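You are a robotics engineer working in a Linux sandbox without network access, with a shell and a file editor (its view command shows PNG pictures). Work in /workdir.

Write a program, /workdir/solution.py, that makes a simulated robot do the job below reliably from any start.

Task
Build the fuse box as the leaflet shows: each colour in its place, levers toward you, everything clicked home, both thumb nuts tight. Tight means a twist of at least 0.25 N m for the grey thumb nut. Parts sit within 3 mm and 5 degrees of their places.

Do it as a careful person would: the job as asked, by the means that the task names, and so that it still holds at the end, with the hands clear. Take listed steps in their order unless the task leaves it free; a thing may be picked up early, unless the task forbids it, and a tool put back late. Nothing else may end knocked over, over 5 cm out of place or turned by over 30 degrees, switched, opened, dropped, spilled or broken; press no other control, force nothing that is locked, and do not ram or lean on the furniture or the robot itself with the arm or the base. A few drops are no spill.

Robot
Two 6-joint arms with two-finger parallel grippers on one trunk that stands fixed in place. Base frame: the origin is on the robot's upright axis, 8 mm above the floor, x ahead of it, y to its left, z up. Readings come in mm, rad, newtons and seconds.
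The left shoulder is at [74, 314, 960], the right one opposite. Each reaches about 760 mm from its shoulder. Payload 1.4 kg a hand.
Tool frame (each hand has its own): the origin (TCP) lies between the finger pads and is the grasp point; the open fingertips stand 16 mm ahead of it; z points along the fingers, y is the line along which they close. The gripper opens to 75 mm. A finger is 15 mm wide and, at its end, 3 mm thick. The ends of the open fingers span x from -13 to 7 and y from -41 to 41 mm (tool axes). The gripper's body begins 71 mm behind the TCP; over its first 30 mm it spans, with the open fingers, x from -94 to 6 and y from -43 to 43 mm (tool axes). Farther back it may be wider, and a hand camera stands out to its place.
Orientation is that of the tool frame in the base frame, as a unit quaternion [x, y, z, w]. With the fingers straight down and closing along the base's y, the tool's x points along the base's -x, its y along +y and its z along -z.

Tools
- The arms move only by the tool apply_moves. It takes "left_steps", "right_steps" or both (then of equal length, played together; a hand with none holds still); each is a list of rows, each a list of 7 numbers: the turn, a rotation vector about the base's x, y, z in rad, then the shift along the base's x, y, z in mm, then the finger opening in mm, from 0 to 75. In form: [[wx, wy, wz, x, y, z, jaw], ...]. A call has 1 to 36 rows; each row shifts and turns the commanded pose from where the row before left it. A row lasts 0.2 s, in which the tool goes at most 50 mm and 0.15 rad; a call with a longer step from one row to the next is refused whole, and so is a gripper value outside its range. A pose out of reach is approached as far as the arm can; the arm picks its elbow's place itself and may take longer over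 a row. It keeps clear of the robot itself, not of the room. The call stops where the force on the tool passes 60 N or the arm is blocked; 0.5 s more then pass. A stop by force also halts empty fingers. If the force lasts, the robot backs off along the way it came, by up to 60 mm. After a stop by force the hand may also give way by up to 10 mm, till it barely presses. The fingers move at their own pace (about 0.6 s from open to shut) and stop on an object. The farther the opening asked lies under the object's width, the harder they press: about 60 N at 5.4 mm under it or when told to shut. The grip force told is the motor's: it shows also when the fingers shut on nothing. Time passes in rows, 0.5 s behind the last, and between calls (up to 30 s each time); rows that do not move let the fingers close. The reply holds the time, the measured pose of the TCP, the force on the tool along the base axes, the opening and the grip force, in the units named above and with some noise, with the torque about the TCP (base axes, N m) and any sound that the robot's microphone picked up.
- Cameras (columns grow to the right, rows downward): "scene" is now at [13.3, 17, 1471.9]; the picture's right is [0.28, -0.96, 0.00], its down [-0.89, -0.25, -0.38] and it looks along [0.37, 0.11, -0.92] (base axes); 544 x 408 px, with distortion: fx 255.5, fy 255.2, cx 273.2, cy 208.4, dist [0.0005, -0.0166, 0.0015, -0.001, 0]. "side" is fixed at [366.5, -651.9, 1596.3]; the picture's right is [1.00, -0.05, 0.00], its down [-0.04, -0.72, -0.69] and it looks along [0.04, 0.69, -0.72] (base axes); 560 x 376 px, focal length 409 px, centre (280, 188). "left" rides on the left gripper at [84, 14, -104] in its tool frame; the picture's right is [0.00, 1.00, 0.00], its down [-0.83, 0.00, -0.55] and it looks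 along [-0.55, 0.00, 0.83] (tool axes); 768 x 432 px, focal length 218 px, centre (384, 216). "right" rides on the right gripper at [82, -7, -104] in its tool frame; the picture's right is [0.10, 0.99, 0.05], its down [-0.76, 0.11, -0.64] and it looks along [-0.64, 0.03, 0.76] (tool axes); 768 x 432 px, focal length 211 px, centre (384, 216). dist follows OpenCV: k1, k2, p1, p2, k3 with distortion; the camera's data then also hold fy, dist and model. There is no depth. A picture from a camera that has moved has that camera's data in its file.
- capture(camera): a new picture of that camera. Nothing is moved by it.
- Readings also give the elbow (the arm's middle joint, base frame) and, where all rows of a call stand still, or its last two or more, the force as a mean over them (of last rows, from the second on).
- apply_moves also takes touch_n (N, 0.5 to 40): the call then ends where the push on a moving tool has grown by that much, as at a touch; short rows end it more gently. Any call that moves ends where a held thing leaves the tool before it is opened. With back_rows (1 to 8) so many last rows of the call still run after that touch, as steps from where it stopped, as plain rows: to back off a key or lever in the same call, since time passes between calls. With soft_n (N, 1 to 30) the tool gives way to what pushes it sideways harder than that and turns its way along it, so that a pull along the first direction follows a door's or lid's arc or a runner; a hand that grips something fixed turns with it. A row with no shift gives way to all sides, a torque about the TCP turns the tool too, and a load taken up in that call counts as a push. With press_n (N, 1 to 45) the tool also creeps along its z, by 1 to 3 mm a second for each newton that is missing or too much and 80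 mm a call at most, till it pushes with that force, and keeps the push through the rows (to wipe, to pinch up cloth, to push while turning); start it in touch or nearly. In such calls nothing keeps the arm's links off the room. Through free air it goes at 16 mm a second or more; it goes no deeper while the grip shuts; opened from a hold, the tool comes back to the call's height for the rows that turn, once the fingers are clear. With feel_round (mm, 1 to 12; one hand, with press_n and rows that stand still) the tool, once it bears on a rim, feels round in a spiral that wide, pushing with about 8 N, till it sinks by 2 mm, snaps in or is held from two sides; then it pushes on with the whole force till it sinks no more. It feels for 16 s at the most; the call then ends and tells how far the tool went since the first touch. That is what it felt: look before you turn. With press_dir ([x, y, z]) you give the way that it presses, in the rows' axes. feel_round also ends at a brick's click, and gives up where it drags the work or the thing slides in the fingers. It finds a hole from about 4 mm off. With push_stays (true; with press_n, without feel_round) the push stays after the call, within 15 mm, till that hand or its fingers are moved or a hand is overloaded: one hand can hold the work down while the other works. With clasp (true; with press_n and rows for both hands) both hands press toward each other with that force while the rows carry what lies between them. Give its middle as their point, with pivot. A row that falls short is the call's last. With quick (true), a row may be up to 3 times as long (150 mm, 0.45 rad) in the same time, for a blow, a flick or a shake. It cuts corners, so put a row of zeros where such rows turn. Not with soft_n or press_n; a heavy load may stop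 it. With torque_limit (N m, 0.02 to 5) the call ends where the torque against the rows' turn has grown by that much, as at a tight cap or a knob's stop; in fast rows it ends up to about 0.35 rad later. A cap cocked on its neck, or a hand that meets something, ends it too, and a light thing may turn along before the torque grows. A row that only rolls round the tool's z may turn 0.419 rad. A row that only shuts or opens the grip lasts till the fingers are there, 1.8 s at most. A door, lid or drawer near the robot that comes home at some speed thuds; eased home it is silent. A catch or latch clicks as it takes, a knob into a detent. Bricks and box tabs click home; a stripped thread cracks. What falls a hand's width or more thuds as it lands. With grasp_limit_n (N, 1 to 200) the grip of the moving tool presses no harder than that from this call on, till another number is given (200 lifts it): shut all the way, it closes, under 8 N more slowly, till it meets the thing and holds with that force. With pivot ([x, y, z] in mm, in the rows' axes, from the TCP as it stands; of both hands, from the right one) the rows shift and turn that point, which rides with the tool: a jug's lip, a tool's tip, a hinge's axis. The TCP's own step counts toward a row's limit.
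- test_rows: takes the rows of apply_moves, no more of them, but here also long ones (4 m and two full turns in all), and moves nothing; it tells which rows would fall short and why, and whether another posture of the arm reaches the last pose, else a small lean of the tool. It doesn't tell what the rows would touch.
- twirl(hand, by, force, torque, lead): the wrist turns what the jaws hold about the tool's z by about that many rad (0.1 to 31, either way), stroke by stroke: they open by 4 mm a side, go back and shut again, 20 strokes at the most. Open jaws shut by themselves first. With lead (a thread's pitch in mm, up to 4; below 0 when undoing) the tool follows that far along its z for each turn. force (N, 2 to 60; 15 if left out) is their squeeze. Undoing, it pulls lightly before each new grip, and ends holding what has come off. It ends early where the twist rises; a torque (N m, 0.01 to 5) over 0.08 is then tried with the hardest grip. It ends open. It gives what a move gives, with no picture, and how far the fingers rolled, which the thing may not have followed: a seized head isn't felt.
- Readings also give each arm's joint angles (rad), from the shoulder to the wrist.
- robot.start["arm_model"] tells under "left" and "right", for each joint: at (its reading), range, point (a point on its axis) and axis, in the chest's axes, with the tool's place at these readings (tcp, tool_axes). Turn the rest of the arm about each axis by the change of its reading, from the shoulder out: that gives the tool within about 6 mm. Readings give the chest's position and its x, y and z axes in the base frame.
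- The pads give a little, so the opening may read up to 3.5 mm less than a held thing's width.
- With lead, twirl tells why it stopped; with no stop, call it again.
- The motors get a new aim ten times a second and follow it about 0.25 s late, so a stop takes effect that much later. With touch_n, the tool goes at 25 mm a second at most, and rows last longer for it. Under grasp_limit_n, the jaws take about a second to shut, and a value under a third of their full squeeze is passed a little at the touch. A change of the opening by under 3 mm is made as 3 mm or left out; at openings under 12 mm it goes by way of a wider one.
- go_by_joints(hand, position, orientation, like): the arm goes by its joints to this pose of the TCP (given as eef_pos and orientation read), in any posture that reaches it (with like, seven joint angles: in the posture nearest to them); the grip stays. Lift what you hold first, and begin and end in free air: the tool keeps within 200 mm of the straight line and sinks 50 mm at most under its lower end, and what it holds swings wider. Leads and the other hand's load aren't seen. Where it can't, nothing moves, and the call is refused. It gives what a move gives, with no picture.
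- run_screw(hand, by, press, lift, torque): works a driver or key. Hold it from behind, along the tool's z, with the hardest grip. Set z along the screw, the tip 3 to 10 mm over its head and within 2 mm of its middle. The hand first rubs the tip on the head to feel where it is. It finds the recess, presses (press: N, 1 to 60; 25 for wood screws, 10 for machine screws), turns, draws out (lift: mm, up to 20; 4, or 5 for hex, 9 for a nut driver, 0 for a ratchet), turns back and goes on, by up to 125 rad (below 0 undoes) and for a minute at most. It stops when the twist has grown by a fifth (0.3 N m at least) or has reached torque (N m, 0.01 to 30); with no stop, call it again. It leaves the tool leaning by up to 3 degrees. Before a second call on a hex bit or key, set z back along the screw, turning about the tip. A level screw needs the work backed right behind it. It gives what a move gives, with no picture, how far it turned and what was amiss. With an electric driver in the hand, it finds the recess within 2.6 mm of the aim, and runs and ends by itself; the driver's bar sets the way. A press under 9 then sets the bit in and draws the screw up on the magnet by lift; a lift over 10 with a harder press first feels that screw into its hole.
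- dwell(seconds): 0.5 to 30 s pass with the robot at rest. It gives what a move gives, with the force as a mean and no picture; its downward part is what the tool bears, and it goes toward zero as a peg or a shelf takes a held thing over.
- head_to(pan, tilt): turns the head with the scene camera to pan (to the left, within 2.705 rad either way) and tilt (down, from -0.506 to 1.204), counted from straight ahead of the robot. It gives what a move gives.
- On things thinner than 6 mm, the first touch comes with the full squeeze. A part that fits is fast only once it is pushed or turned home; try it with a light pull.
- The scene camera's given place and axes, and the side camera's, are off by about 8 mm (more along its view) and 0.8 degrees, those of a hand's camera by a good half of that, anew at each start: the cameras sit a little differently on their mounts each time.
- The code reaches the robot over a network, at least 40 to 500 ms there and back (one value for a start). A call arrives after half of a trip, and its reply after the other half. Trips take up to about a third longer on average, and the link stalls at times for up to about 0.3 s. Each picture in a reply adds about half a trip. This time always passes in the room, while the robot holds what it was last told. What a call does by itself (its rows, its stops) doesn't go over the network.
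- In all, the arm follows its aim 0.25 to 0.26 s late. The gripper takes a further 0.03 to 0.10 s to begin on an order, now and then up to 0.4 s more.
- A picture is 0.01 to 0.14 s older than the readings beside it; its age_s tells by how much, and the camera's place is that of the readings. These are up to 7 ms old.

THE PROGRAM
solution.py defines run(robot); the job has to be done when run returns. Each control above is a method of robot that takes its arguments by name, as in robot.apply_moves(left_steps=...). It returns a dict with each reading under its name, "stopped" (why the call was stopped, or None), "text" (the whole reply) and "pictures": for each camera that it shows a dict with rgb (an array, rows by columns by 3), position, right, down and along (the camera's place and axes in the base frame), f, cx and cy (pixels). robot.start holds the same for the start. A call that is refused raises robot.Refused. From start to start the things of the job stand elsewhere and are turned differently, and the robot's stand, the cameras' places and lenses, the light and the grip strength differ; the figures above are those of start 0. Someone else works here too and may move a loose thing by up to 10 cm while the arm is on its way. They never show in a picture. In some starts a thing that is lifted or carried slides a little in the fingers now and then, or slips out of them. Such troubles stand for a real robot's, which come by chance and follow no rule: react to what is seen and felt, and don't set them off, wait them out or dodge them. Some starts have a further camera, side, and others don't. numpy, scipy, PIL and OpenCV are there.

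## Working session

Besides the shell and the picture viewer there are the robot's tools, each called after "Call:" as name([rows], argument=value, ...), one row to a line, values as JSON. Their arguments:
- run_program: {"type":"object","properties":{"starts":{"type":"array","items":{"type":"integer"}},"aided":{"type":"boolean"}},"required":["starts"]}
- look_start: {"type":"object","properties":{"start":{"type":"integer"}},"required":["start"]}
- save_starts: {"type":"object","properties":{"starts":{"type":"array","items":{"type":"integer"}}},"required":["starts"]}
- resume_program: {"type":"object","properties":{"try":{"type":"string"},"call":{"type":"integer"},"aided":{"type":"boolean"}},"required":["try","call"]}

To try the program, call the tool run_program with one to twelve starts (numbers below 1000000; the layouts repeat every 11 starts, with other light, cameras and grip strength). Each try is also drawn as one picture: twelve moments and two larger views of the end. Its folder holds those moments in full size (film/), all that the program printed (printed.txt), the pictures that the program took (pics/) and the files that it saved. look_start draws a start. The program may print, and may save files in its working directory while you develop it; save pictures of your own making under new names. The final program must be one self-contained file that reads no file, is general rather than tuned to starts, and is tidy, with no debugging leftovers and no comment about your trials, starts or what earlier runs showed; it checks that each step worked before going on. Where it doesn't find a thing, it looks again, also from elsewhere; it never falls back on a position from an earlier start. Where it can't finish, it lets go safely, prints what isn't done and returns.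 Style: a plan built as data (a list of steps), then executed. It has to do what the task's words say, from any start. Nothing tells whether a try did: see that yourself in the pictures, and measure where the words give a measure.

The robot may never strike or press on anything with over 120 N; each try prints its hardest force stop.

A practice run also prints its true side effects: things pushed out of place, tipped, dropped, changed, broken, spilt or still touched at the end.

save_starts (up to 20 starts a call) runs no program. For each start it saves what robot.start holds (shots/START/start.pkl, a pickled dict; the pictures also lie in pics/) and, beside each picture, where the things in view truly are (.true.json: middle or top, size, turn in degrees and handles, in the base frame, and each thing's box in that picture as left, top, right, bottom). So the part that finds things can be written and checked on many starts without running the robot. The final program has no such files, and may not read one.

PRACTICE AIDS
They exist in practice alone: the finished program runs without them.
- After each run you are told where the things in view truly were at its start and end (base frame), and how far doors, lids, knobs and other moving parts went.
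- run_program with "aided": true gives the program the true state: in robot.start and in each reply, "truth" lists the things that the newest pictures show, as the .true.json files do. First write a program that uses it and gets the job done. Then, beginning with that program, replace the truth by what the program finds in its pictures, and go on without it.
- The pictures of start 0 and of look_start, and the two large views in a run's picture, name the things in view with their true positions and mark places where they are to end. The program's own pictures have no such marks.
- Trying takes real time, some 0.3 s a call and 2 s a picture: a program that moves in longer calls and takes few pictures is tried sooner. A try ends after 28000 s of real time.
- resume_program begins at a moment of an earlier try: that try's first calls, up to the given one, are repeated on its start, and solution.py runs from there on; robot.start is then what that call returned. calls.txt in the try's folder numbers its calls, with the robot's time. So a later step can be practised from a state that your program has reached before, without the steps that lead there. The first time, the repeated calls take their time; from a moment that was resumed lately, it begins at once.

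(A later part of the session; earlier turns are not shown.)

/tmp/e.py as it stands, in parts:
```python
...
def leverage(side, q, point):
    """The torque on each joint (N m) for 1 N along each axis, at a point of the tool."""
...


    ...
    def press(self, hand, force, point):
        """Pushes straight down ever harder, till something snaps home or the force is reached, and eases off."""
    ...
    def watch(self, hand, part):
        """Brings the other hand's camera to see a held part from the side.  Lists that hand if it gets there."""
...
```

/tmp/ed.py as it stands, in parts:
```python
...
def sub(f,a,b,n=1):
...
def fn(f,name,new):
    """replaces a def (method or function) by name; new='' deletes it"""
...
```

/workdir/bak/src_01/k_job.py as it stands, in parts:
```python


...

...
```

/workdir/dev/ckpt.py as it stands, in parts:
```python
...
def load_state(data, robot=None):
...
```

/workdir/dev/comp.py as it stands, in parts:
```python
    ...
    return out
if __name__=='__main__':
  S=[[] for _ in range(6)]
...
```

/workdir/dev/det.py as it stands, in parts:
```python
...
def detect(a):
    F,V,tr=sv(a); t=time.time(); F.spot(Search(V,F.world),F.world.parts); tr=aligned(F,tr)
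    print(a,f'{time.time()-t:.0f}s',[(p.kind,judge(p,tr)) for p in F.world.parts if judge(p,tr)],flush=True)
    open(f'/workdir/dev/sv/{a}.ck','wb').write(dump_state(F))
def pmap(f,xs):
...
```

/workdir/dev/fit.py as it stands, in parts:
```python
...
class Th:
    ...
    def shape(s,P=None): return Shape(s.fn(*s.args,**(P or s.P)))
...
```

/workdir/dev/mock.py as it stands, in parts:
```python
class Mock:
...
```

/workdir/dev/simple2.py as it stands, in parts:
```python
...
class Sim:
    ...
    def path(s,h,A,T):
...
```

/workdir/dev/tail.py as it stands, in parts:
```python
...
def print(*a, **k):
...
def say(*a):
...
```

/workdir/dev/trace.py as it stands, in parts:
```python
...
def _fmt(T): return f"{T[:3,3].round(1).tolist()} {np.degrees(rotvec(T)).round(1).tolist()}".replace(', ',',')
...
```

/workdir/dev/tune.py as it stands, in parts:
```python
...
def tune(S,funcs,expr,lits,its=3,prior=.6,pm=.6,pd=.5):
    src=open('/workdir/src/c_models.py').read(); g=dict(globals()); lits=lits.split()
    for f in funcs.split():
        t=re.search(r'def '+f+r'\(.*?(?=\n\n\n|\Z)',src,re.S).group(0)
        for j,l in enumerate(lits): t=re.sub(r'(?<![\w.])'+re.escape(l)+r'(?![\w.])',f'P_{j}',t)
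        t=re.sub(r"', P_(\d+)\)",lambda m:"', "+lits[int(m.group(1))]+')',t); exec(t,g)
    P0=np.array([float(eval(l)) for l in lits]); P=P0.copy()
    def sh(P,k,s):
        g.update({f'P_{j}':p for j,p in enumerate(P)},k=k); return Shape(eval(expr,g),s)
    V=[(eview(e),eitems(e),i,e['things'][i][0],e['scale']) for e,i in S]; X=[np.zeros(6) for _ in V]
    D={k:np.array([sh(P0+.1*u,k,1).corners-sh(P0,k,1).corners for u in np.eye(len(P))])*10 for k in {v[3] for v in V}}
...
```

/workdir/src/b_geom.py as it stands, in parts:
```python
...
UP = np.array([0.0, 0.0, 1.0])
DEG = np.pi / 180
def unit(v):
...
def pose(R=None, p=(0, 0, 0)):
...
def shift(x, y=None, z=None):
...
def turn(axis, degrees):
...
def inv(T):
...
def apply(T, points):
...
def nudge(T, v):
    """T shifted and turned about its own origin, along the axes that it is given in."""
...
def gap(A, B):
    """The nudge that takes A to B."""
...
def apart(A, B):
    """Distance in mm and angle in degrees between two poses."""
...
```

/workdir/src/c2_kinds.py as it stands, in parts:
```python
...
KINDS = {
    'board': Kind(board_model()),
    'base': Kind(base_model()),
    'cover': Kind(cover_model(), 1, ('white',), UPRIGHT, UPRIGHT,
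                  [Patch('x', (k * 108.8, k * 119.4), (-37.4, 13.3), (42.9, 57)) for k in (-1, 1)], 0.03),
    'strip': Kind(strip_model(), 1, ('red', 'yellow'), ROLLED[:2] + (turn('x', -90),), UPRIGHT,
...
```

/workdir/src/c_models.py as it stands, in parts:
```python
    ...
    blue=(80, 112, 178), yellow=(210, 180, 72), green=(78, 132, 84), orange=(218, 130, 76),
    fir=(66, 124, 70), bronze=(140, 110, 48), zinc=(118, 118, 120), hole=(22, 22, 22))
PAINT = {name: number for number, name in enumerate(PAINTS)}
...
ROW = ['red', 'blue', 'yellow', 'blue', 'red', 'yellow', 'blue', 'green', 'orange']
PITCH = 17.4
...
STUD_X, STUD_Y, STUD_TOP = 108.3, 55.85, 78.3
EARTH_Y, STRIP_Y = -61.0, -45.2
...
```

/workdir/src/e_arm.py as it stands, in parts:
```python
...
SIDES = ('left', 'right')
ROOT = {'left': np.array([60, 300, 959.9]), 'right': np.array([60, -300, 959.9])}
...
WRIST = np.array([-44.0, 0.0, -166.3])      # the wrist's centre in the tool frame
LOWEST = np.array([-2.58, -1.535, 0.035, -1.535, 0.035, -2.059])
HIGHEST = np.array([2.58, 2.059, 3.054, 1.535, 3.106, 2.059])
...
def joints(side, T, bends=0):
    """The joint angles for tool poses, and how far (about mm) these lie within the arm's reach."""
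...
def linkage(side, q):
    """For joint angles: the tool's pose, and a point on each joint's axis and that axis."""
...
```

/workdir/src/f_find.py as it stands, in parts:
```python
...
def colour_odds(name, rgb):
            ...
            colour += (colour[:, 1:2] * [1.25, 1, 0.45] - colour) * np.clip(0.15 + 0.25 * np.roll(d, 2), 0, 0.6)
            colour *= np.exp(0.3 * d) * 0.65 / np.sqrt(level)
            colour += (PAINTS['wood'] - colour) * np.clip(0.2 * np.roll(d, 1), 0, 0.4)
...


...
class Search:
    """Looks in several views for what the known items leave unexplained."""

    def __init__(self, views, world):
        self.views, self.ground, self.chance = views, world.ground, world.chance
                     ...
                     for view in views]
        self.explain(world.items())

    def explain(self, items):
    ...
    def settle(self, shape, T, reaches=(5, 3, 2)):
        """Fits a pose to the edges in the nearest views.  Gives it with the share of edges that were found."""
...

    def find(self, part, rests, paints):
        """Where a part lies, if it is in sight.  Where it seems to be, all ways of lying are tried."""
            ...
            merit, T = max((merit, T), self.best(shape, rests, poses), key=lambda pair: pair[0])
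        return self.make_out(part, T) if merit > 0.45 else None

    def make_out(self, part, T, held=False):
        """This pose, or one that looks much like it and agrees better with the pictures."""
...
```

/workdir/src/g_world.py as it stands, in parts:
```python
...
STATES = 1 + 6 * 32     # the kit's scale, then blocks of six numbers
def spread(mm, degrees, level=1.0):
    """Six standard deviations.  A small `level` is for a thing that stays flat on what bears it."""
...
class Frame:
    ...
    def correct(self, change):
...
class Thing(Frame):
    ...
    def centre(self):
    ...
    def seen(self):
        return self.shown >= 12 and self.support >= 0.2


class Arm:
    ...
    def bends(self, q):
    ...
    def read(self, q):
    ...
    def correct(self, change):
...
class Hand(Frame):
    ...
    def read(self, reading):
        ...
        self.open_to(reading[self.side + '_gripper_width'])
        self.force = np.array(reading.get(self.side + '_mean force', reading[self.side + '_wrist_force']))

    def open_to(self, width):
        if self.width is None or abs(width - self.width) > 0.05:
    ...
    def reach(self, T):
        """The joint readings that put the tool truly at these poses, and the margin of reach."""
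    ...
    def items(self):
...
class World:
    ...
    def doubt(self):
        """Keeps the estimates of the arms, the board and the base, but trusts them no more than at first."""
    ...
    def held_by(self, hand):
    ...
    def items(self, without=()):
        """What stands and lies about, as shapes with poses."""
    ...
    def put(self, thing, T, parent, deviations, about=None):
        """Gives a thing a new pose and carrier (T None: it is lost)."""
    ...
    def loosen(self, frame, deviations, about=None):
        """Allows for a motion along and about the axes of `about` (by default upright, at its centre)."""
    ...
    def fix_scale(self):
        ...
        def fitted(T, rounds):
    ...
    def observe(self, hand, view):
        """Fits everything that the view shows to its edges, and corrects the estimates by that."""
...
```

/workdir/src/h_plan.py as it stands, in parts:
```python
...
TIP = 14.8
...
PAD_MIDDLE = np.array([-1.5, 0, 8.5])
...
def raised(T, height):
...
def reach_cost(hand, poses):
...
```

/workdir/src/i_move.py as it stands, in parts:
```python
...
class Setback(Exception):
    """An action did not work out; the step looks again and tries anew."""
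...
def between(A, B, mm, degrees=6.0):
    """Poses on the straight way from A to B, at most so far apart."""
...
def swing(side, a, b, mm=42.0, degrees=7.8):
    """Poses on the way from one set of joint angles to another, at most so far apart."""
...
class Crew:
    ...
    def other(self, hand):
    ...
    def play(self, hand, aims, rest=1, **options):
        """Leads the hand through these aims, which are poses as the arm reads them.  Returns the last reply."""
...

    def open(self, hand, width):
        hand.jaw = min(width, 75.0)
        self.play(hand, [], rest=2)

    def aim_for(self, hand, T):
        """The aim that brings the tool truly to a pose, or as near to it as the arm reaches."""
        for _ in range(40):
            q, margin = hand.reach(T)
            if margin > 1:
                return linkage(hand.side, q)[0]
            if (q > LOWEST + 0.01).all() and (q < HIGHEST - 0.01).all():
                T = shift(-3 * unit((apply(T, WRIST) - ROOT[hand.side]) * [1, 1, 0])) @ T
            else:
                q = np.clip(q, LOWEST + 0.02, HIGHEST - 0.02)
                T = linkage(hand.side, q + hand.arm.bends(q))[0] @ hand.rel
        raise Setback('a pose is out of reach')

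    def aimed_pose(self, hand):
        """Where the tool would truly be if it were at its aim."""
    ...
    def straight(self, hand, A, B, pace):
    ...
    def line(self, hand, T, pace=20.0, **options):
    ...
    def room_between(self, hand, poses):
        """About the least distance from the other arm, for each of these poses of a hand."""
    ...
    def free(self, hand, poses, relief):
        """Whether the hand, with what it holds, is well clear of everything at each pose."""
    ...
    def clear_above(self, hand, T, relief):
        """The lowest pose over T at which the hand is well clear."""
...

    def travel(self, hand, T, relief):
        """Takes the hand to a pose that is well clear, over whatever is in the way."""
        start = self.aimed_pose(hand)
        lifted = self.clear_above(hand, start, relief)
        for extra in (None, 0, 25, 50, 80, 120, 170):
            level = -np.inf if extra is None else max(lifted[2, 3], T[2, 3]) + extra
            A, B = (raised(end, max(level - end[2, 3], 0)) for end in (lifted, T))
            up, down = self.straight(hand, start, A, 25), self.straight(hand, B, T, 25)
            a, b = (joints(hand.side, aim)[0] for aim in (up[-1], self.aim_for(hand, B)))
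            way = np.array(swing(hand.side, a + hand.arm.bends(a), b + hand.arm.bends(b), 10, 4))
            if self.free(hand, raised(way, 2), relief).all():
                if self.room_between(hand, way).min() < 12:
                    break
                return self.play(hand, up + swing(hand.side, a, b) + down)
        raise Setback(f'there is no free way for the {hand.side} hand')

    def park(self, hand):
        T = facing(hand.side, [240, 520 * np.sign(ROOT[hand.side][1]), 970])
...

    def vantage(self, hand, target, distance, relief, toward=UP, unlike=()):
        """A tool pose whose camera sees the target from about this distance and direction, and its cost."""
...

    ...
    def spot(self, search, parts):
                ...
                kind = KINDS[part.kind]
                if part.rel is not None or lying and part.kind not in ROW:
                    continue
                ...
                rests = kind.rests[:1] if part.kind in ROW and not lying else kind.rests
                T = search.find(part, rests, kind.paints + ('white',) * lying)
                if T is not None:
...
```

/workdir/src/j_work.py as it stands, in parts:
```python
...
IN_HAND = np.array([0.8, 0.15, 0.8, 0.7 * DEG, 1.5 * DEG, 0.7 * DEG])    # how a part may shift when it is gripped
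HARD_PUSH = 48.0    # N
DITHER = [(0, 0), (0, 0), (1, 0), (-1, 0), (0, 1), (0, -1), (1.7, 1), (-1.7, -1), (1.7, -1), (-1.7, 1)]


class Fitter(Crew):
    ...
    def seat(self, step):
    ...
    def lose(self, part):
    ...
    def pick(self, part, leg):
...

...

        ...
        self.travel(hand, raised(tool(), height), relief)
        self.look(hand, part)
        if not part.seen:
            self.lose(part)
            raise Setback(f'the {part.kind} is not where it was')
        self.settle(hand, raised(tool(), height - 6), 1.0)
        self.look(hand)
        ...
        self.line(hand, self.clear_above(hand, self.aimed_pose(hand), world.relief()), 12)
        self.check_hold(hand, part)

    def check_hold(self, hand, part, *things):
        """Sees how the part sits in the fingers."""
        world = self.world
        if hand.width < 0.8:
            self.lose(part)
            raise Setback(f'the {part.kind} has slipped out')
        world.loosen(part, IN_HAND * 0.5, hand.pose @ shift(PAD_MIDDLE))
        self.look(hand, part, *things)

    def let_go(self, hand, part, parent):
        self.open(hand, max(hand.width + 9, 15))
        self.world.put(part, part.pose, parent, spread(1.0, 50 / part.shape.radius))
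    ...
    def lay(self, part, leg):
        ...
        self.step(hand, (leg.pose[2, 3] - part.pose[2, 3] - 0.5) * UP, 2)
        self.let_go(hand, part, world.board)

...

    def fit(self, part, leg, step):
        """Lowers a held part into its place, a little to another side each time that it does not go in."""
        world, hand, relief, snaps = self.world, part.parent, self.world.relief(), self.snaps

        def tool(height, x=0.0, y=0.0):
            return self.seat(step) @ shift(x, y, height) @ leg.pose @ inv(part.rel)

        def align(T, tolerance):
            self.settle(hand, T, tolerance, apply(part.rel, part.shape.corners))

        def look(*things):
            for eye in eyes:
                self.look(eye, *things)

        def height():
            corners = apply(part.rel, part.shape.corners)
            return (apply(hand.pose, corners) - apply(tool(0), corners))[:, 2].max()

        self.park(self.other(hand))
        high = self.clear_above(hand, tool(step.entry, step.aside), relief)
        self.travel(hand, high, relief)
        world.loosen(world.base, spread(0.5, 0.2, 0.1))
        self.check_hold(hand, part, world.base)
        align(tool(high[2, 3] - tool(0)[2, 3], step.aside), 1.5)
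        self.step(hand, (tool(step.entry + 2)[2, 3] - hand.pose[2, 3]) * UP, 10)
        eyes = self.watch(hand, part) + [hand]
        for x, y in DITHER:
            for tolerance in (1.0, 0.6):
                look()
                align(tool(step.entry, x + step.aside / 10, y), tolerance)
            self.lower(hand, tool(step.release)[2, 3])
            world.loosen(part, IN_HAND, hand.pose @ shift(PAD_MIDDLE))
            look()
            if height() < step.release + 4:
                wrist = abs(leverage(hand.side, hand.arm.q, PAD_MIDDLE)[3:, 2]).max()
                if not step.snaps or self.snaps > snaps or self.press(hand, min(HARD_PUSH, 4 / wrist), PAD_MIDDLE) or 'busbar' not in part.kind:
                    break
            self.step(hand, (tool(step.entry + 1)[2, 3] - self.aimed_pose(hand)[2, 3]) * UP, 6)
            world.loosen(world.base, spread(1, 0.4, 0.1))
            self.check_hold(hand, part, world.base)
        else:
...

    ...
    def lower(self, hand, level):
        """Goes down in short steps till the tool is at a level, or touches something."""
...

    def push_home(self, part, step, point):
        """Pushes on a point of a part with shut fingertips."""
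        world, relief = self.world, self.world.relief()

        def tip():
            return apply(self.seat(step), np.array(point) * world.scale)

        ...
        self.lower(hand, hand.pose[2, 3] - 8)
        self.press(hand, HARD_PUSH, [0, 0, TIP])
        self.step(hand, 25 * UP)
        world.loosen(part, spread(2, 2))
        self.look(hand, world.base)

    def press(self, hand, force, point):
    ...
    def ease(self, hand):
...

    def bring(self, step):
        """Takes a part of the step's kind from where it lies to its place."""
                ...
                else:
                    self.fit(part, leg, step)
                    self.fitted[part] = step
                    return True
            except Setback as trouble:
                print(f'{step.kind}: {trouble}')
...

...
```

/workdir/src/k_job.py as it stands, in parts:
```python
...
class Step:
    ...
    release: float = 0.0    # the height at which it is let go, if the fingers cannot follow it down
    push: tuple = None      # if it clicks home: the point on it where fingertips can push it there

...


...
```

```bash
cd /workdir && ./q "
D=[]
for a in ('13_2','12_4','13_6','12_7','14_8','9_10'):
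    F,V,tr=svck(a); W=F.world; p=[p for p in W.parts if p.kind=='earth bar'][0]; S=Search(V,W); S.explain(W.items([p])); D.append((S,p,V))
for z,b,f in (((118,118,120),(140,110,48),(66,124,70)),((165,168,172),(140,110,48),(66,124,70)),((165,168,172),(115,85,35),(66,124,70)),((165,168,172),(115,85,35),(50,95,52)),((150,150,155),(135,100,45),(50,95,52)),((190,190,195),(135,100,45),(50,95,52))):
    o=[]
    for S,p,V in D:
        for v in V: v.palette[PAINT['zinc']]=z; v.palette[PAINT['bronze']]=b; v.palette[PAINT['fir']]=f
        o.append(S.settle(p.shape,p.pose,(3,2))[1])
    print(z,b,f,np.round(o,2))
"
```

```text
(118, 118, 120) (140, 110, 48) (66, 124, 70) [0.22 0.34 0.2  0.27 0.17 0.22]
(165, 168, 172) (140, 110, 48) (66, 124, 70) [0.25 0.36 0.26 0.28 0.19 0.27]
(165, 168, 172) (115, 85, 35) (66, 124, 70) [0.23 0.33 0.24 0.27 0.18 0.24]
(165, 168, 172) (115, 85, 35) (50, 95, 52) [0.26 0.36 0.27 0.27 0.17 0.27]
(150, 150, 155) (135, 100, 45) (50, 95, 52) [0.26 0.38 0.28 0.28 0.17 0.29]
(190, 190, 195) (135, 100, 45) (50, 95, 52) [0.26 0.37 0.3  0.29 0.18 0.29]
```

```bash
cd /workdir && cat dev/mock.py dev/runmock.py dev/far.py; ./q "
L=loadlog(14,8); T=np.array([e['r']['left_ft_torque'] for e in L if 'left_steps' in e['kw'] and abs(e['r']['left_wrist_force'][2])<4]); print(T.std(0),abs(T).max(0)); print([k for k in L[300]['r']],[k for k in L[301]['r']])"
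```

```text
class Mock:
    class Refused(Exception): pass
    def __init__(s,st,layout):
        s.start=dict(shot(st)); s.rng=np.random.default_rng(st); s.calls=0; s.pics=0; s.clock=0
        s.aim={h:reading_pose(s.start,h) for h in SIDES}; s.at=dict(s.aim); s.w={h:75. for h in SIDES}; s.held={h:None for h in SIDES}
        s.mount={h:inv(s.aim[h])@View(s.start['pictures'][h]).told for h in SIDES}
        s.scale,s.B=layout['scale'],layout['board']; s.sh={k:Shape(KINDS[k].solids,s.scale) for k in KINDS}
        s.things=[[k,T.copy()] for k,T in layout['parts']]
        s.fixed=[(s.sh['board'],s.B),(s.sh['base'],s.B),(Shape(table_model()),s.B),(Shape(leaflet_model(208,'white')),s.B@layout.get('leaflet',shift(-45,240,TABLE_Z)))]
    def true(s,h):
        a=Arm(None,h); a.read(joints(h,s.at[h])[0]); return a.pose
    def reply(s,text=''):
        r=dict(stopped=None,text=text,clock=s.clock,pictures={})
        for h in SIDES:
            r.update({h+'_eef_pos':s.at[h][:3,3].round(1),h+'_orientation':Rotation.from_matrix(s.at[h][:3,:3]).as_quat().round(3),h+'_gripper_width':s.w[h],h+'_wrist_force':np.zeros(3),h+'_mean force':np.zeros(3),h+'_ft_torque':np.zeros(3),h+'_grasp_force':0})
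        return r
    def head_to(s,**k): return s.reply()
    def apply_moves(s,left_steps=None,right_steps=None,**kw):
        s.calls+=1; text=''
        for h,rows in zip(SIDES,(left_steps,right_steps)):
            if not rows: continue
            assert len(rows)<=36; s.clock+=.2*len(rows)+.7; moved=False
            for r in rows:
                r=np.array(r); assert np.linalg.norm(r[:3])<=.15 and np.linalg.norm(r[3:6])<=50 and 0<=r[6]<=75,r
                s.aim[h]=nudge(s.aim[h],np.roll(r[:6],3)); moved|=abs(r[:6]).max()>1e-6
                if joints(h,s.aim[h])[1]<-1: text='out of reach'
            if moved: s.at[h]=nudge(s.aim[h],s.rng.normal(size=6)*spread(.4,.12))
            jaw=rows[-1][6]; T=s.true(h)
            if s.held[h]:
                s.held[h][0][1]=T@s.held[h][1]
                if jaw>s.w[h]: s.held[h]=None; s.w[h]=jaw
            else:
                if jaw<s.w[h]:
                    g=np.mgrid[-6:7:1.5,-s.w[h]/2:s.w[h]/2:.2,2:15:.7].reshape(3,-1).T
                    for t in s.things:
                        if np.linalg.norm(t[1][:3,3]-T[:3,3])>160: continue
                        m=s.sh[t[0]].depth(apply(inv(t[1])@T,g))>0
                        if m.any():
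                            rel=inv(T)@t[1]; k=abs(rel[1,:3]).argmax(); c=g[m].mean(0)
                            if t[0]!='nut': rel=shift(c)@pose(Rotation.align_vectors([[0,1,0]],[rel[:3,k]*np.sign(rel[1,k])])[0].as_matrix())@shift(-c)@rel
                            y=g[s.sh[t[0]].depth(apply(inv(rel),g))>0,1]; rel=shift(0,-(y.max()+y.min())/2,0)@rel
                            s.held[h]=(t,rel); t[1]=T@rel; jaw=np.ptp(y); break
                s.w[h]=jaw
            if kw.get('press_n',0)>=15: text='sound: a click'
        return s.reply(text)
    def capture(s,camera):
        s.pics+=1; p=dict(s.start['pictures'][camera]); p['dist']=None; v=View(p)
        if camera in SIDES:
            P=s.at[camera]@s.mount[camera]; p.update(position=P[:3,3],right=P[:3,0],down=P[:3,1],along=P[:3,2]); v.pose=s.true(camera)@s.mount[camera]
        items=s.fixed+[(s.sh[k],T) for k,T in s.things]+[(Shape(fingers_model(s.w[h],range(3))+palm_model(s.w[h])),s.true(h)) for h in SIDES]
        p['rgb']=np.clip(Drawing(v,items).rgb,0,255).astype(np.uint8)
        return dict(stopped=None,text='',pictures={camera:p})
exec(open('/workdir/dev/lib.py').read()); exec(open('/workdir/dev/mock.py').read()); exec(open('/workdir/dev/trace.py').read())
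for st in map(int,sys.argv[1:]):
    if os.path.exists(f'/workdir/dev/lay{st}.pkl'): L=pickle.load(open(f'/workdir/dev/lay{st}.pkl','rb'))
    else:
        C=pickle.load(open(f'/workdir/dev/c9_{st}.pkl','rb')); L=dict(scale=C['scale'],board=C['board'],parts=[(k,C['board']@T) for k,T in pickle.load(open(f'/workdir/dev/f9_{st}.pkl','rb'))])
    M=Mock(st,L); t=time.time(); run(M); print('start',st,'calls',M.calls,'pics',M.pics,'clock',M.clock,'time',time.time()-t)
exec(open('/workdir/dev/lib.py').read())
class H:
    def __init__(s,side): s.side=side; s.arm=Arm(None,side)
    def reach(s,T): return joints(s.side,T,s.arm.bends(STRETCHED))
for st in map(int,sys.argv[1:]):
    C=pickle.load(open(f'/workdir/dev/c9_{st}.pkl','rb')); P=pickle.load(open(f'/workdir/dev/f9_{st}.pkl','rb')); B=C['board']; s=C['scale']
    for name in ('blue busbar','brown busbar'):
        K=[T for k,T in P if k==name]
        if not K: print(st,name,'missing'); continue
        K=K[0]; T=B@K; n=unit(np.cross(UP,T[:3,0])); n*=np.sign(n[0])
        print(st,name,'kit',K[:3,3].round().tolist(),'yaw',round(np.degrees(np.arctan(K[1,0]/K[0,0]))),'teeth',(-K[:3,2]).round(1).tolist(),'line',[round((T[:3,3]-ROOT[h])@n) for h in SIDES],'foot',[round((ROOT[h]-T[:3,3])@np.cross(UP,n)) for h in SIDES])
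        if abs(K[2,2])>.7: continue
        items=[(kshape(k,s),B@U) for k,U in P if k!=name and k not in ROW]+[(kshape('board',s),B),(kshape('base',s),C['base']),(Shape(table_model()),B),(Shape(leaflet_model(208,'white')),B@shift(-45,238,TABLE_Z))]
        rel=Relief(items,B); g=(apply(T,kshape(name,s).corners))[:,2].min(); g=B[2,3]+(TABLE_Z if K[1,3]>205 else BOARD_Z*s)
        a=np.cross(UP,n); out=[]
        for slant in (0,5,10,15):
          best=None
          for skew in sorted(range(-90,91,5),key=abs):
            poses=[];info=[]
            for sign in (-1,1):
              for pitch in range(-75,76,5):
                y=n*sign; z=-UP; R=np.c_[np.cross(y,z),y,z]; R=spin(n*pitch*DEG)@R; R=spin(-a*slant*DEG)@R; R=spin(UP*skew*DEG)@R
                for x in np.arange(-70,71,17.5):
                    tips=np.array([[u,v,TIP] for u in (-5.9,5.8) for v in (-13,13)])@R.T
                    c=np.array([[-5.9,0,TIP],[5.8,0,TIP]])@R.T; c=c[c[:,2].argmin()]
                    p=T[:3,3]+x*a-c; p[2]=g+.7-tips[:,2].min(); poses.append(pose(R,p)); info.append((sign,pitch,x))
            poses=np.array(poses)
            for h in SIDES:
                q,m=H(h).reach(poses); ok=np.flatnonzero((m>10)&(np.sin(q[:,4])>.3))
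                if len(ok):
                    ok=ok[np.isfinite(rel.cost(poses[ok],20))]
                    if len(ok):
                        i=ok[m[ok].argmax()]; best=(slant,skew,h,info[i][1],float(info[i][2]),round(m[i]),len(ok))
            if best: break
          out.append(best)
        print('    ',out)
[0.06  0.111 0.049] [0.42 1.05 0.45]
['stopped', 'text', 'clock', 'left_eef_pos', 'left_orientation', 'left_wrist_force', 'left_ft_torque', 'left_gripper_width', 'left_grasp_force', 'left_joint angles', 'left_elbow', 'right_eef_pos', 'right_orientation', 'right_wrist_force', 'right_ft_torque', 'right_gripper_width', 'right_grasp_force', 'right_joint angles', 'right_elbow', "left joints allow a turn about the tool's z of", 'chest position', 'chest axes', 'head pan, tilt', 'truth', 'pictures'] ['stopped', 'text', 'taken', 'truth', 'pictures']
```

```bash
cd /workdir && python3 - <<'E'
import sys; sys.path.insert(0,'dev')
from ed import *
sub('c_models',"fir=(66, 124, 70), bronze=(140, 110, 48), zinc=(118, 118, 120)","fir=(54, 101, 56), bronze=(138, 105, 46), zinc=(165, 166, 170)")
sub('f_find',"* 0.65 / np.sqrt(level)","* 0.8 / np.sqrt(level)")
sub('f_find',"def __init__(self, views, world):","def __init__(self, views, world, without=()):")
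sub('f_find',"self.explain(world.items())","self.explain(world.items(without))")
sub('g_world',"self.support >= 0.2","self.support >= 0.16")
sub('g_world',"""reading[self.side + '_wrist_force']))
""","""reading[self.side + '_wrist_force']))
        self.torque = np.array(reading[self.side + '_ft_torque'])
""")
fn('i_move','aim_for','''
    def aim_for(self, hand, T):
        """The aim that brings the tool truly to a pose, or as near to it as the arm reaches."""
        for _ in range(60):
            q, margin = hand.reach(T)
            if margin > 1:
                return linkage(hand.side, q)[0]
            if (q > LOWEST + 0.01).all() and (q < HIGHEST - 0.01).all():
                T = shift(-3 * unit((apply(T, WRIST) - ROOT[hand.side]) * [1, 1, 0])) @ T
            else:
                q = np.clip(q, LOWEST + 0.03, HIGHEST - 0.03)
                T = nudge(T, gap(T, linkage(hand.side, q + hand.arm.bends(q))[0] @ hand.rel) * [0, 0, 0, 0.3, 0.3, 0.3])
        raise Setback('a pose is out of reach')
''')
fn('i_move','travel','''
    def travel(self, hand, T, relief):
        """Takes the hand to a pose that is well clear, over whatever is in the way and round the other arm."""
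        start = self.aimed_pose(hand)
        lifted = self.clear_above(hand, start, relief)
        room = min(12, self.room_between(hand, np.array([lifted, T])).min() - 3)
        away = unit((apply(lifted, WRIST) - apply(self.other(hand).pose, WRIST)) * [1, 1, 0])
        for aside, extra in itertools.product((0, 60, 120), (None, 0, 25, 50, 80, 120, 170)):
            level = -np.inf if extra is None else max(lifted[2, 3], T[2, 3]) + extra
            A, B = (raised(end, max(level - end[2, 3], 0)) for end in (shift(aside * away) @ lifted, T))
            up = self.straight(hand, start, lifted, 25) + self.straight(hand, lifted, A, 25)
            a, b = (joints(hand.side, aim)[0] for aim in (up[-1], self.aim_for(hand, B)))
            way = np.array(between(lifted, A, 10) + swing(hand.side, a + hand.arm.bends(a), b + hand.arm.bends(b), 10, 4))
            if self.free(hand, raised(way, 2), relief).all() and self.room_between(hand, way).min() > max(room, -5):
                return self.play(hand, up + swing(hand.side, a, b) + self.straight(hand, B, T, 25))
        raise Setback(f'there is no free way for the {hand.side} hand')
''')
sub('i_move',"""    def open(self, hand, width):
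        hand.jaw = min(width, 75.0)
        self.play(hand, [], rest=2)""","""    def open(self, hand, width, **options):
        hand.jaw = min(width, 75.0)
        self.play(hand, [], rest=2, **options)""")
sub('i_move',"""    def vantage(self""","""    def examine(self, hand, part, *things):
        \"\"\"Looks at a part from near by.  Tells whether it is the way round that it was taken to be.\"\"\"
        world, view = self.world, self.look(hand, part, *things)
        if part.shown < 40:
            return True
        view.own = [item for item in view.own if item[0] is not part.shape]
        T = Search([view], world, [part]).make_out(part, part.pose, isinstance(part.parent, Hand))
        if apart(T, part.pose)[1] < 45:
            return True
        world.put(part, T, part.parent, spread(1.0, 40 / part.shape.radius))
        world.observe(hand, view)
        return False

    def vantage(self""")
sub('j_work',"""        self.look(hand, part)
        if not part.seen:
            self.lose(part)
            raise Setback(f'the {part.kind} is not where it was')
""","""        as_thought = self.examine(hand, part)
        if part.support < 0.12:
            self.lose(part)
            raise Setback(f'the {part.kind} is not where it was')
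        if not as_thought:
            raise Setback(f'the {part.kind} lies another way round')
""")
fn('j_work','check_hold','''
    def check_hold(self, hand, part, *things):
        """Sees how the part sits in the fingers."""
        world = self.world
        if hand.width < 0.8:
            self.lose(part)
            raise Setback(f'the {part.kind} has slipped out')
        world.loosen(part, IN_HAND * 0.5, hand.pose @ shift(PAD_MIDDLE))
        if not self.examine(hand, part, *things):
            raise Setback(f'the {part.kind} sits another way round in the fingers')
''')
fn('j_work','let_go','''
    def let_go(self, hand, part, parent, T):
        """Opens the fingers and lifts them.  The part is expected to come to rest at T."""
        self.open(hand, max(hand.width + 9, 15))
        distance, angle = apart(part.pose, T)
        self.line(hand, raised(self.aimed_pose(hand), 10), 10)
        self.world.put(part, T, parent, spread(1 + distance / 3, 50 / part.shape.radius + angle / 2))
        self.line(hand, self.clear_above(hand, raised(self.aimed_pose(hand), 5), self.world.relief()), 10)
        self.look(hand, self.world.base, part)
''')
sub('j_work',"self.let_go(hand, part, world.board)","self.let_go(hand, part, world.board, part.pose)")
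fn('j_work','fit','''
    def fit(self, part, leg, step):
        """Lowers a held part into its place, a little to another side each time that it does not go in."""
        world, hand, relief, snaps = self.world, part.parent, self.world.relief(), self.snaps

        def tool(height, x=0.0, y=0.0):
            return self.seat(step) @ shift(x, y, height) @ leg.pose @ inv(part.rel)

        def align(T, tolerance, tries=8):
            self.settle(hand, T, tolerance, apply(part.rel, part.shape.corners), tries)

        def look(*things):
            for eye in eyes:
                self.look(eye, *things)

        def height():
            corners = apply(part.rel, part.shape.corners)
            return np.percentile((apply(hand.pose, corners) - apply(tool(0), corners))[:, 2], 70)

        self.park(self.other(hand))
        self.travel(hand, self.clear_above(hand, tool(step.entry, step.aside), relief), relief)
        world.loosen(world.base, spread(0.5, 0.2, 0.1))
        self.check_hold(hand, part, world.base)
        for level in np.arange(step.entry + 2, height() + 12, 16)[::-1]:
            align(tool(min(level, max(height(), step.entry + 2)), step.aside), 1.8, 3)
        eyes = self.watch(hand, part) + [hand]
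        for x, y in DITHER:
            for tolerance in (1.0, 0.6):
                look()
                align(tool(step.entry, x + step.aside / 10, y), tolerance)
            self.lower(hand, tool(step.release)[2, 3])
            world.loosen(part, IN_HAND, hand.pose @ shift(PAD_MIDDLE))
            look()
            if height() < step.release + 4.5:
                wrist = abs(leverage(hand.side, hand.arm.q, PAD_MIDDLE)[3:, 2]).max()
                if not step.snaps or self.snaps > snaps or self.press(hand, min(HARD_PUSH, 4 / wrist), PAD_MIDDLE) or 'busbar' not in part.kind:
                    break
            self.step(hand, (tool(max(step.entry + 1, height() + 3))[2, 3] - self.aimed_pose(hand)[2, 3]) * UP, 6)
            world.loosen(world.base, spread(1, 0.4, 0.1))
            self.check_hold(hand, part, world.base)
        else:
            raise Setback(f'the {part.kind} does not go into its place')
        self.ease(hand)
        self.park(self.other(hand))
        self.let_go(hand, part, world.base, self.seat(step) @ shift(0, 0, step.thread) @ leg.pose)
        if self.snaps == snaps if step.snaps else not self.in_place(part, step):
            print('push home', _fmt(inv(self.seat(step) @ leg.pose) @ part.pose), part.support)
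            if step.push:
                self.push_home(part, step)
            if self.snaps == snaps if step.snaps else not self.in_place(part, step):
                raise Setback(f'the {part.kind} is not home')

    def in_place(self, part, step):
        """Whether a part is seen to sit in its place, or on the thread over it."""
        middle = shift(part.shape.middle)
        offs = [gap(self.seat(step) @ middle, part.pose @ twin @ middle) for twin in KINDS[part.kind].twins]
        off = min(offs, key=lambda off: np.linalg.norm(off[3:]))
        if step.thread:
            off[2], off[5] = max(off[2] - step.thread - 2, 0), 0
        return part.seen and np.linalg.norm(off[:3]) < 2.5 and np.linalg.norm(off[3:]) < (4.5 + step.thread) * DEG
''')
sub('j_work','''    def push_home(self, part, step, point):
        """Pushes on a point of a part with shut fingertips."""''','''    def push_home(self, part, step):
        """Pushes a part down with shut fingertips."""''')
sub('j_work',"np.array(point) * world.scale)","np.array(step.push) * world.scale)")
sub('j_work',"self.press(hand, HARD_PUSH, [0, 0, TIP])","self.press(hand, HARD_PUSH if step.snaps else 20, [0, 0, TIP])")
sub('j_work',"""        world.loosen(part, spread(2, 2))
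        self.look(hand, world.base)
""","""        world.put(part, raised(part.pose, apply(self.seat(step), part.shape.middle)[2] - part.centre[2]), world.base, spread(2, 2))
        self.look(hand, world.base)
""")
sub('j_work',"""    def bring(self, step):""","""    def longest_stroke(self, step, relief, opening):
        \"\"\"The hand and grasp that turn a nut the farthest in one stroke, and the stroke's headings.\"\"\"
        found, headings = [], np.arange(540, 0, -7.5)
        for hand, lean in itertools.product(self.hands, range(-20, 56, 5)):
            G = shift(0, 0, 13) @ turn('y', 180 - lean) @ shift(-PAD_MIDDLE)
            poses = self.seat(step) @ np.array([turn('z', heading) for heading in headings]) @ G
            cost = np.maximum(reach_cost(hand, poses), reach_cost(hand, raised(poses, 15))) + relief.cost(poses, opening)
            for count in range(4, 25):
                worst = np.lib.stride_tricks.sliding_window_view(cost, count).max(1)
                first = np.argmin(worst)
                found.append((worst[first] + 60 / count + abs(lean) / 50, hand, G, headings[first:first + count]))
        cost, *stroke = min(found, key=lambda stroke: stroke[0])
        if not np.isfinite(cost):
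            raise Setback('no hand can turn the nut')
        return stroke

    def tighten(self, part, step):
        \"\"\"Runs a nut down with a grip that slips before the thread is hurt, then twists it tight.\"\"\"
        world, opening = self.world, 2 * part.shape.high[0] + 9
        hand, G, headings = self.longest_stroke(step, world.relief([part]), opening)
        print('stroke', hand.side, headings[[0, -1]], _fmt(G))

        def tool(heading):
            return self.seat(step) @ turn('z', heading) @ G

        def swivel(headings, **options):
            return self.play(hand, [self.aim_for(hand, tool(heading)) for heading in headings], **options)

        def grip(heading, force):
            world.loosen(part, spread(0.2, 1, 3), part.pose)
            world.loosen(world.base, spread(0.5, 0.2, 0.1))
            self.look(hand)
            self.settle(hand, tool(heading), 1.0, [PAD_MIDDLE], 3)
            self.open(hand, 0, grasp_limit_n=force)
            if abs(hand.width - opening + 10) > 4:
                raise Setback('the fingers miss the nut')

        self.park(self.other(hand))
        hand.jaw = opening
        self.travel(hand, self.clear_above(hand, raised(tool(headings[0]), 20), world.relief()), world.relief())
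        self.look(hand, world.base)
        self.settle(hand, raised(tool(headings[0]), 18), 1.5, [PAD_MIDDLE], 3)
        self.line(hand, tool(headings[0]), 8)
        for _ in range(int(6000 / np.ptp(headings))):
            grip(headings[0], 18)
            t0 = hand.torque[2]
            reply = swivel(headings, torque_limit=0.15)
            print('nut', t0, hand.torque, hand.force.round(), hand.width, reply['stopped'], _fmt(inv(self.seat(step)) @ part.pose), round(part.support, 2), _fmt(world.base.rel))
            snug = reply['stopped'] or hand.torque[2] > 0.15
            self.open(hand, opening)
            at = np.argmin([apart(tool(heading), hand.pose)[1] for heading in headings])
            self.line(hand, tool(headings[at]))
            swivel(headings[at::-1])
            if snug:
                grip(headings[0], 200)
                heading, out = headings[0], []
                while hand.torque[2] < TWIST and heading > headings[-1]:
                    heading -= 1.5
                    swivel([heading], rest=2)
                    out.append(float(hand.torque[2]))
                print('final', out)
                tight = hand.torque[2] >= TWIST
                swivel([heading + 2])
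                self.open(hand, opening)
                if tight:
                    return self.line(hand, self.clear_above(hand, raised(self.aimed_pose(hand), 20), world.relief()), 10)
                swivel(headings[headings > heading][::-1])
        raise Setback('the nut does not get tight')

    def bring(self, step):""")
sub('j_work',"""                    self.fit(part, leg, step)
""","""                    self.fit(part, leg, step)
                    if step.thread:
                        self.tighten(part, step)
""")
sub('j_work',"HARD_PUSH = 48.0    # N\n","HARD_PUSH = 48.0    # N\nTWIST = 0.42        # N m\n")
s=open('src/k_job.py').read()
a=s.index("    push: tuple"); b=s.index("def run")
s=s[:a]+'''    push: tuple = None      # the point on it where fingertips can push it home
    snaps: bool = False     # whether it clicks when it is home
    thread: float = 0.0     # the height from which it is screwed down


def device_step(kind, slot, entry=8):
    return Step(kind, (slot * PITCH, 0, 6.2), entry, aside=4, push=(0, 3, 64), snaps=True)


PLAN = [
    Step('grommet', (-43.5, 80.25, 5), 20, release=8, push=(0, 0, 16.2)),
    Step('grommet', (43.5, 80.25, 5), 20, release=8, push=(0, 0, 16.2)),
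    Step('earth bar', (0, EARTH_Y, 15.8), 12, push=(0, 0, 15), snaps=True),
    device_step('switch', -4.5),
    *[device_step(colour, slot) for slot, colour in enumerate(ROW[:-1], -3)],
    device_step(ROW[-1], 5, entry=22),
    Step('blue busbar', (0, 39.1, 48.8), 9, push=(0, 0, 11), snaps=True),
    Step('brown busbar', (0, -39.1, 48.8), 9, push=(0, 0, 11), snaps=True),
    Step('cover', (0, 0, 22.3), 19, push=(0, -30, 42.9)),
    Step('strip', (0, STRIP_Y, 65.2), 5, push=(0, 0, 9.8), snaps=True),
    Step('nut', (-STUD_X, STUD_Y, 65.2), 16, release=7, thread=7),
    Step('nut', (STUD_X, STUD_Y, 65.2), 16, release=7, thread=7),
]


'''+s[b:]
open('src/k_job.py','w').write(s)
sub('i_move',"if part.rel is not None or lying and part.kind not in ROW:","if part.rel is not None:")
sub('i_move',"kind.paints + ('white',) * lying)","kind.paints + ('white',) * (lying and part.kind in ROW), 0.35 if lying else 0.45)")
sub('f_find',"def find(self, part, rests, paints):","def find(self, part, rests, paints, enough):")
sub('f_find',"if merit > 0.45 else None","if merit > enough else None")
E
cat > exp/all.py <<'E'
def experiment(F):
    for step in PLAN:
        if step in F.fitted.values(): continue
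        if not F.bring(step):
            say('failed', step.kind, F.robot.n)
            if any(F.world.held_by(h) for h in F.hands) or 'busbar' not in step.kind: break
E
sed -n 1,12p start0/pics/000_left.json | head -c 600; ls v | head -50 | tr '\n' ' '
```

```text
{"position": [135.0, 519.4, 1097.2], "right": [-0.002, 1.0, 0.0069], "down": [0.8329, -0.0022, 0.5534], "along": [0.5534, 0.0068, -0.8329], "f": 217.9, "cx": 384.0, "cy": 216.0, "age_s": 0.043}a.png b.png c.png det1.png det10.png det3.png det4.png det6.png det7.png 
```

```bash
cd /workdir && python3 - <<'E'
import sys; sys.path.insert(0,'dev')
from ed import *
sub('/workdir/dev/mock.py',"""            if kw.get('press_n',0)>=15: text='sound: a click'
        return s.reply(text)""","""        for t in s.things:
            for step in PLAN:
                S=s.B@shift(np.array(step.place)*s.scale); d=(inv(S)@t[1])[:3]@[*s.sh[t[0]].middle,1]-s.sh[t[0]].middle
                if step.kind==t[0] and np.linalg.norm(d[:2])<3:
                    if step.snaps and d[2]<1.5 and len(t)<3: t.append(1); text='heard: snap'
                    if not any(x and x[0] is t for x in s.held.values()): t[1]=raised(t[1],-d[2])
        r=s.reply(text)
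        if 'torque_limit' in kw:
            s.strokes=getattr(s,'strokes',0)+1
            if s.strokes%3==0: r['stopped']='torque'
        if kw.get('grasp_limit_n'): s.hard=kw['grasp_limit_n']==200
        for h in SIDES:
            if getattr(s,'hard',0) and s.held[h] and s.held[h][0][0]=='nut' and not kw: r[h+'_ft_torque']=np.array([0,0,.5])
        return r""")
sub('/workdir/dev/mock.py',"for k,T in s.things]+","for k,T,*_ in s.things]+")
E
cat > dev/runmock.py <<'E'
"""runmock.py SV first last : runs PLAN[first:last] on a mock, earlier parts placed"""
exec(open('/workdir/dev/lib.py').read()); exec(open('/workdir/dev/mock.py').read()); exec(open('/workdir/dev/trace.py').read())
def mockup(a,first):
    F0=load_state(open(f'/workdir/dev/sv/{a}.ck','rb').read()); W0=F0.world; st=int(a.split('_')[1])
    M=Mock(st%11,dict(scale=W0.scale,board=W0.board.pose,parts=[],leaflet=W0.leaflet_rel)); F=Fitter(M); W=F.world
    W.correct(np.r_[W0.scale-1,np.zeros(STATES-1)]); W.put(W.board,W0.board.pose,None,spread(0,0)); W.put(W.base,W0.board.pose,W.board,spread(0,0)); W.doubt(); W.cov*=.02; W.fix_scale(); W.leaflet_rel=W0.leaflet_rel
    for p,q in zip(W.parts,W0.parts):
        if q.rel is not None: W.put(p,q.pose,W.board,spread(1,1))
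    for step in PLAN[:first]:
        p=[p for p in W.parts if p.kind==step.kind and p not in F.fitted][0]; F.fitted[p]=step; W.put(p,F.seat(step),W.base,spread(.3,.3))
    M.things=[[p.kind,p.pose.copy()]+[1]*(p in F.fitted) for p in W.parts if p.rel is not None]
    return F,M
if __name__=='__main__':
  first,last=map(int,sys.argv[1:3])
  for a in sys.argv[3:]:
    F,M=mockup(a,first); t=time.time()
    for step in PLAN[first:last]:
        if not F.bring(step): print('FAILED',step.kind)
    print('start',a,'calls',M.calls,'pics',M.pics,'time',round(time.time()-t),flush=True)
E
export OMP_NUM_THREADS=1; (python3 dev/runmock.py 12 19 14_8 > /tmp/a.txt 2>&1 &  python3 dev/runmock.py 12 19 13_6 > /tmp/b.txt 2>&1; wait); cut -c1-170 /tmp/a.txt /tmp/b.txt | grep -v "^nut \|  off"
```

```text
[0] orange pick c2.8 l at[6,0,54] yy z[-0.3,0.0,-1.0] sl0 lean15
[0] orange fit c0.0
[0] blue busbar pick c9.1 l at[0,0,8] yy z[-0.3,0.0,-1.0] sl-10 lean15
[0] blue busbar fit c0.0
[0] brown busbar pick c4.2 l at[0,0,9] yy z[0.0,0.0,-1.0] sl-10 lean3
[0] brown busbar fit c0.0
[0] cover pick c6.0 l at[-116,-30,53] yx z[0.0,0.5,-0.9] sl0 lean30
[0] cover fit c0.0
[0] strip pick c3.1 l at[0,0,10] yy z[0.0,0.0,-1.0] sl0 lean0
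[0] strip fit c0.0
[0] nut pick c2.3 l at[0,0,12] yy z[0.5,0.0,-0.9] sl0 lean27
[0] nut fit c0.0
push home [-4.7,1.0,3.7] [-0.2,-0.5,17.5] 0.6019682351205661
nut: the nut is not home
[0] nut pick c1.7 l at[0,0,12] yy z[0.0,0.0,-1.0] sl0 lean1
[0] nut fit c0.0
push home [3.2,-0.1,4.1] [-0.1,-1.0,-13.2] 0.658607545403363
nut: the nut is not home
[0] nut pick c2.3 l at[0,0,12] yy z[-0.3,0.0,-1.0] sl0 lean14
[0] nut fit c0.0
stroke left [540.  367.5] [-2.2,0.0,21.3] [0.0,175.0,0.0]
final [0.5]
[0] nut pick c2.5 l at[0,0,12] yy z[0.5,0.0,-0.9] sl0 lean29
[0] nut fit c0.0
push home [-4.7,1.2,3.3] [0.6,-0.5,33.4] 0.6359534906998386
nut: the nut is not home
[0] nut pick c2.1 l at[0,0,12] yy z[-0.3,0.0,-1.0] sl0 lean15
[0] nut fit c0.0
stroke left [510.  337.5] [-3.0,0.0,21.1] [0.0,170.0,0.0]
final [0.5]
start 14_8 calls 267 pics 127 time 33
[0] orange pick c10.6 l at[0,0,55] yy z[-0.9,0.0,-0.5] sl0 lean30
[0] orange lay c0.0 [350.0,-220.0]
[0] orange pick c2.5 r at[6,0,55] yy z[-0.3,0.0,-1.0] sl0 lean15
[0] orange fit c0.0
[0] blue busbar pick c17.0 l at[48,0,10] yy z[-0.3,0.0,-1.0] sl-20 lean15
[0] blue busbar fit c0.0
[0] brown busbar pick c12.6 l at[0,0,7] yy z[0.0,0.0,-1.0] sl-20 lean1
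[0] brown busbar fit c0.0
brown busbar: there is no free way for the right hand
[0] brown busbar fit c0.4
brown busbar: there is no free way for the right hand
[0] brown busbar fit c0.4
brown busbar: there is no free way for the right hand
[0] brown busbar fit c0.4
brown busbar: there is no free way for the right hand
[0] brown busbar fit c0.4
brown busbar: there is no free way for the right hand
[0] brown busbar fit c0.4
brown busbar: there is no free way for the right hand
[0] brown busbar fit c0.4
brown busbar: there is no free way for the right hand
[0] brown busbar fit c0.4
brown busbar: there is no free way for the right hand
[0] brown busbar fit c0.4
brown busbar: there is no free way for the right hand
FAILED brown busbar
[0] cover pick c24.2 r at[118,-12,55] yx z[0.0,-0.7,-0.7] sl0 lean45
[0] cover hand_over c0.0 l at[-118,-12,51] yx z[0.0,-0.0,-1.0] sl0.0 lean29
[0] cover fit c0.2
[0] strip pick c7.3 r at[-30,0,10] yy z[-0.5,0.0,-0.9] sl0 lean30
[0] strip fit c0.0
[0] nut pick c2.2 l at[0,0,12] yy z[0.5,0.0,-0.9] sl0 lean26
[0] nut fit c0.0
push home [-4.9,0.4,5.0] [0.6,0.9,12.7] 0.6488731451404739
nut: the nut is not home
[0] nut pick c1.9 l at[0,0,12] yy z[-0.3,0.0,-1.0] sl0 lean14
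[0] nut fit c0.0
stroke left [510.  337.5] [-3.0,0.0,21.1] [0.0,170.0,0.0]
final [0.5]
[0] nut pick c3.8 l at[0,0,12] yy z[-0.7,0.0,-0.7] sl0 lean38
[0] nut fit c0.0
push home [7.1,-0.7,5.2] [-0.4,-0.5,-1.0] 0.5762353697784309
nut: the nut is not home
[0] nut pick c3.0 r at[0,0,12] yy z[-0.7,0.0,-0.7] sl0 lean45
[0] nut fit c0.0
push home [7.4,1.0,4.4] [0.0,2.0,7.0] 0.4601034368131979
nut: the nut is not home
[0] nut pick c3.0 r at[0,0,12] yy z[0.5,0.0,-0.9] sl0 lean32
[0] nut fit c0.0
stroke right [510.  427.5] [-6.1,0.0,19.1] [0.0,145.0,0.0]
final [0.5]
start 13_6 calls 311 pics 142 time 42
```

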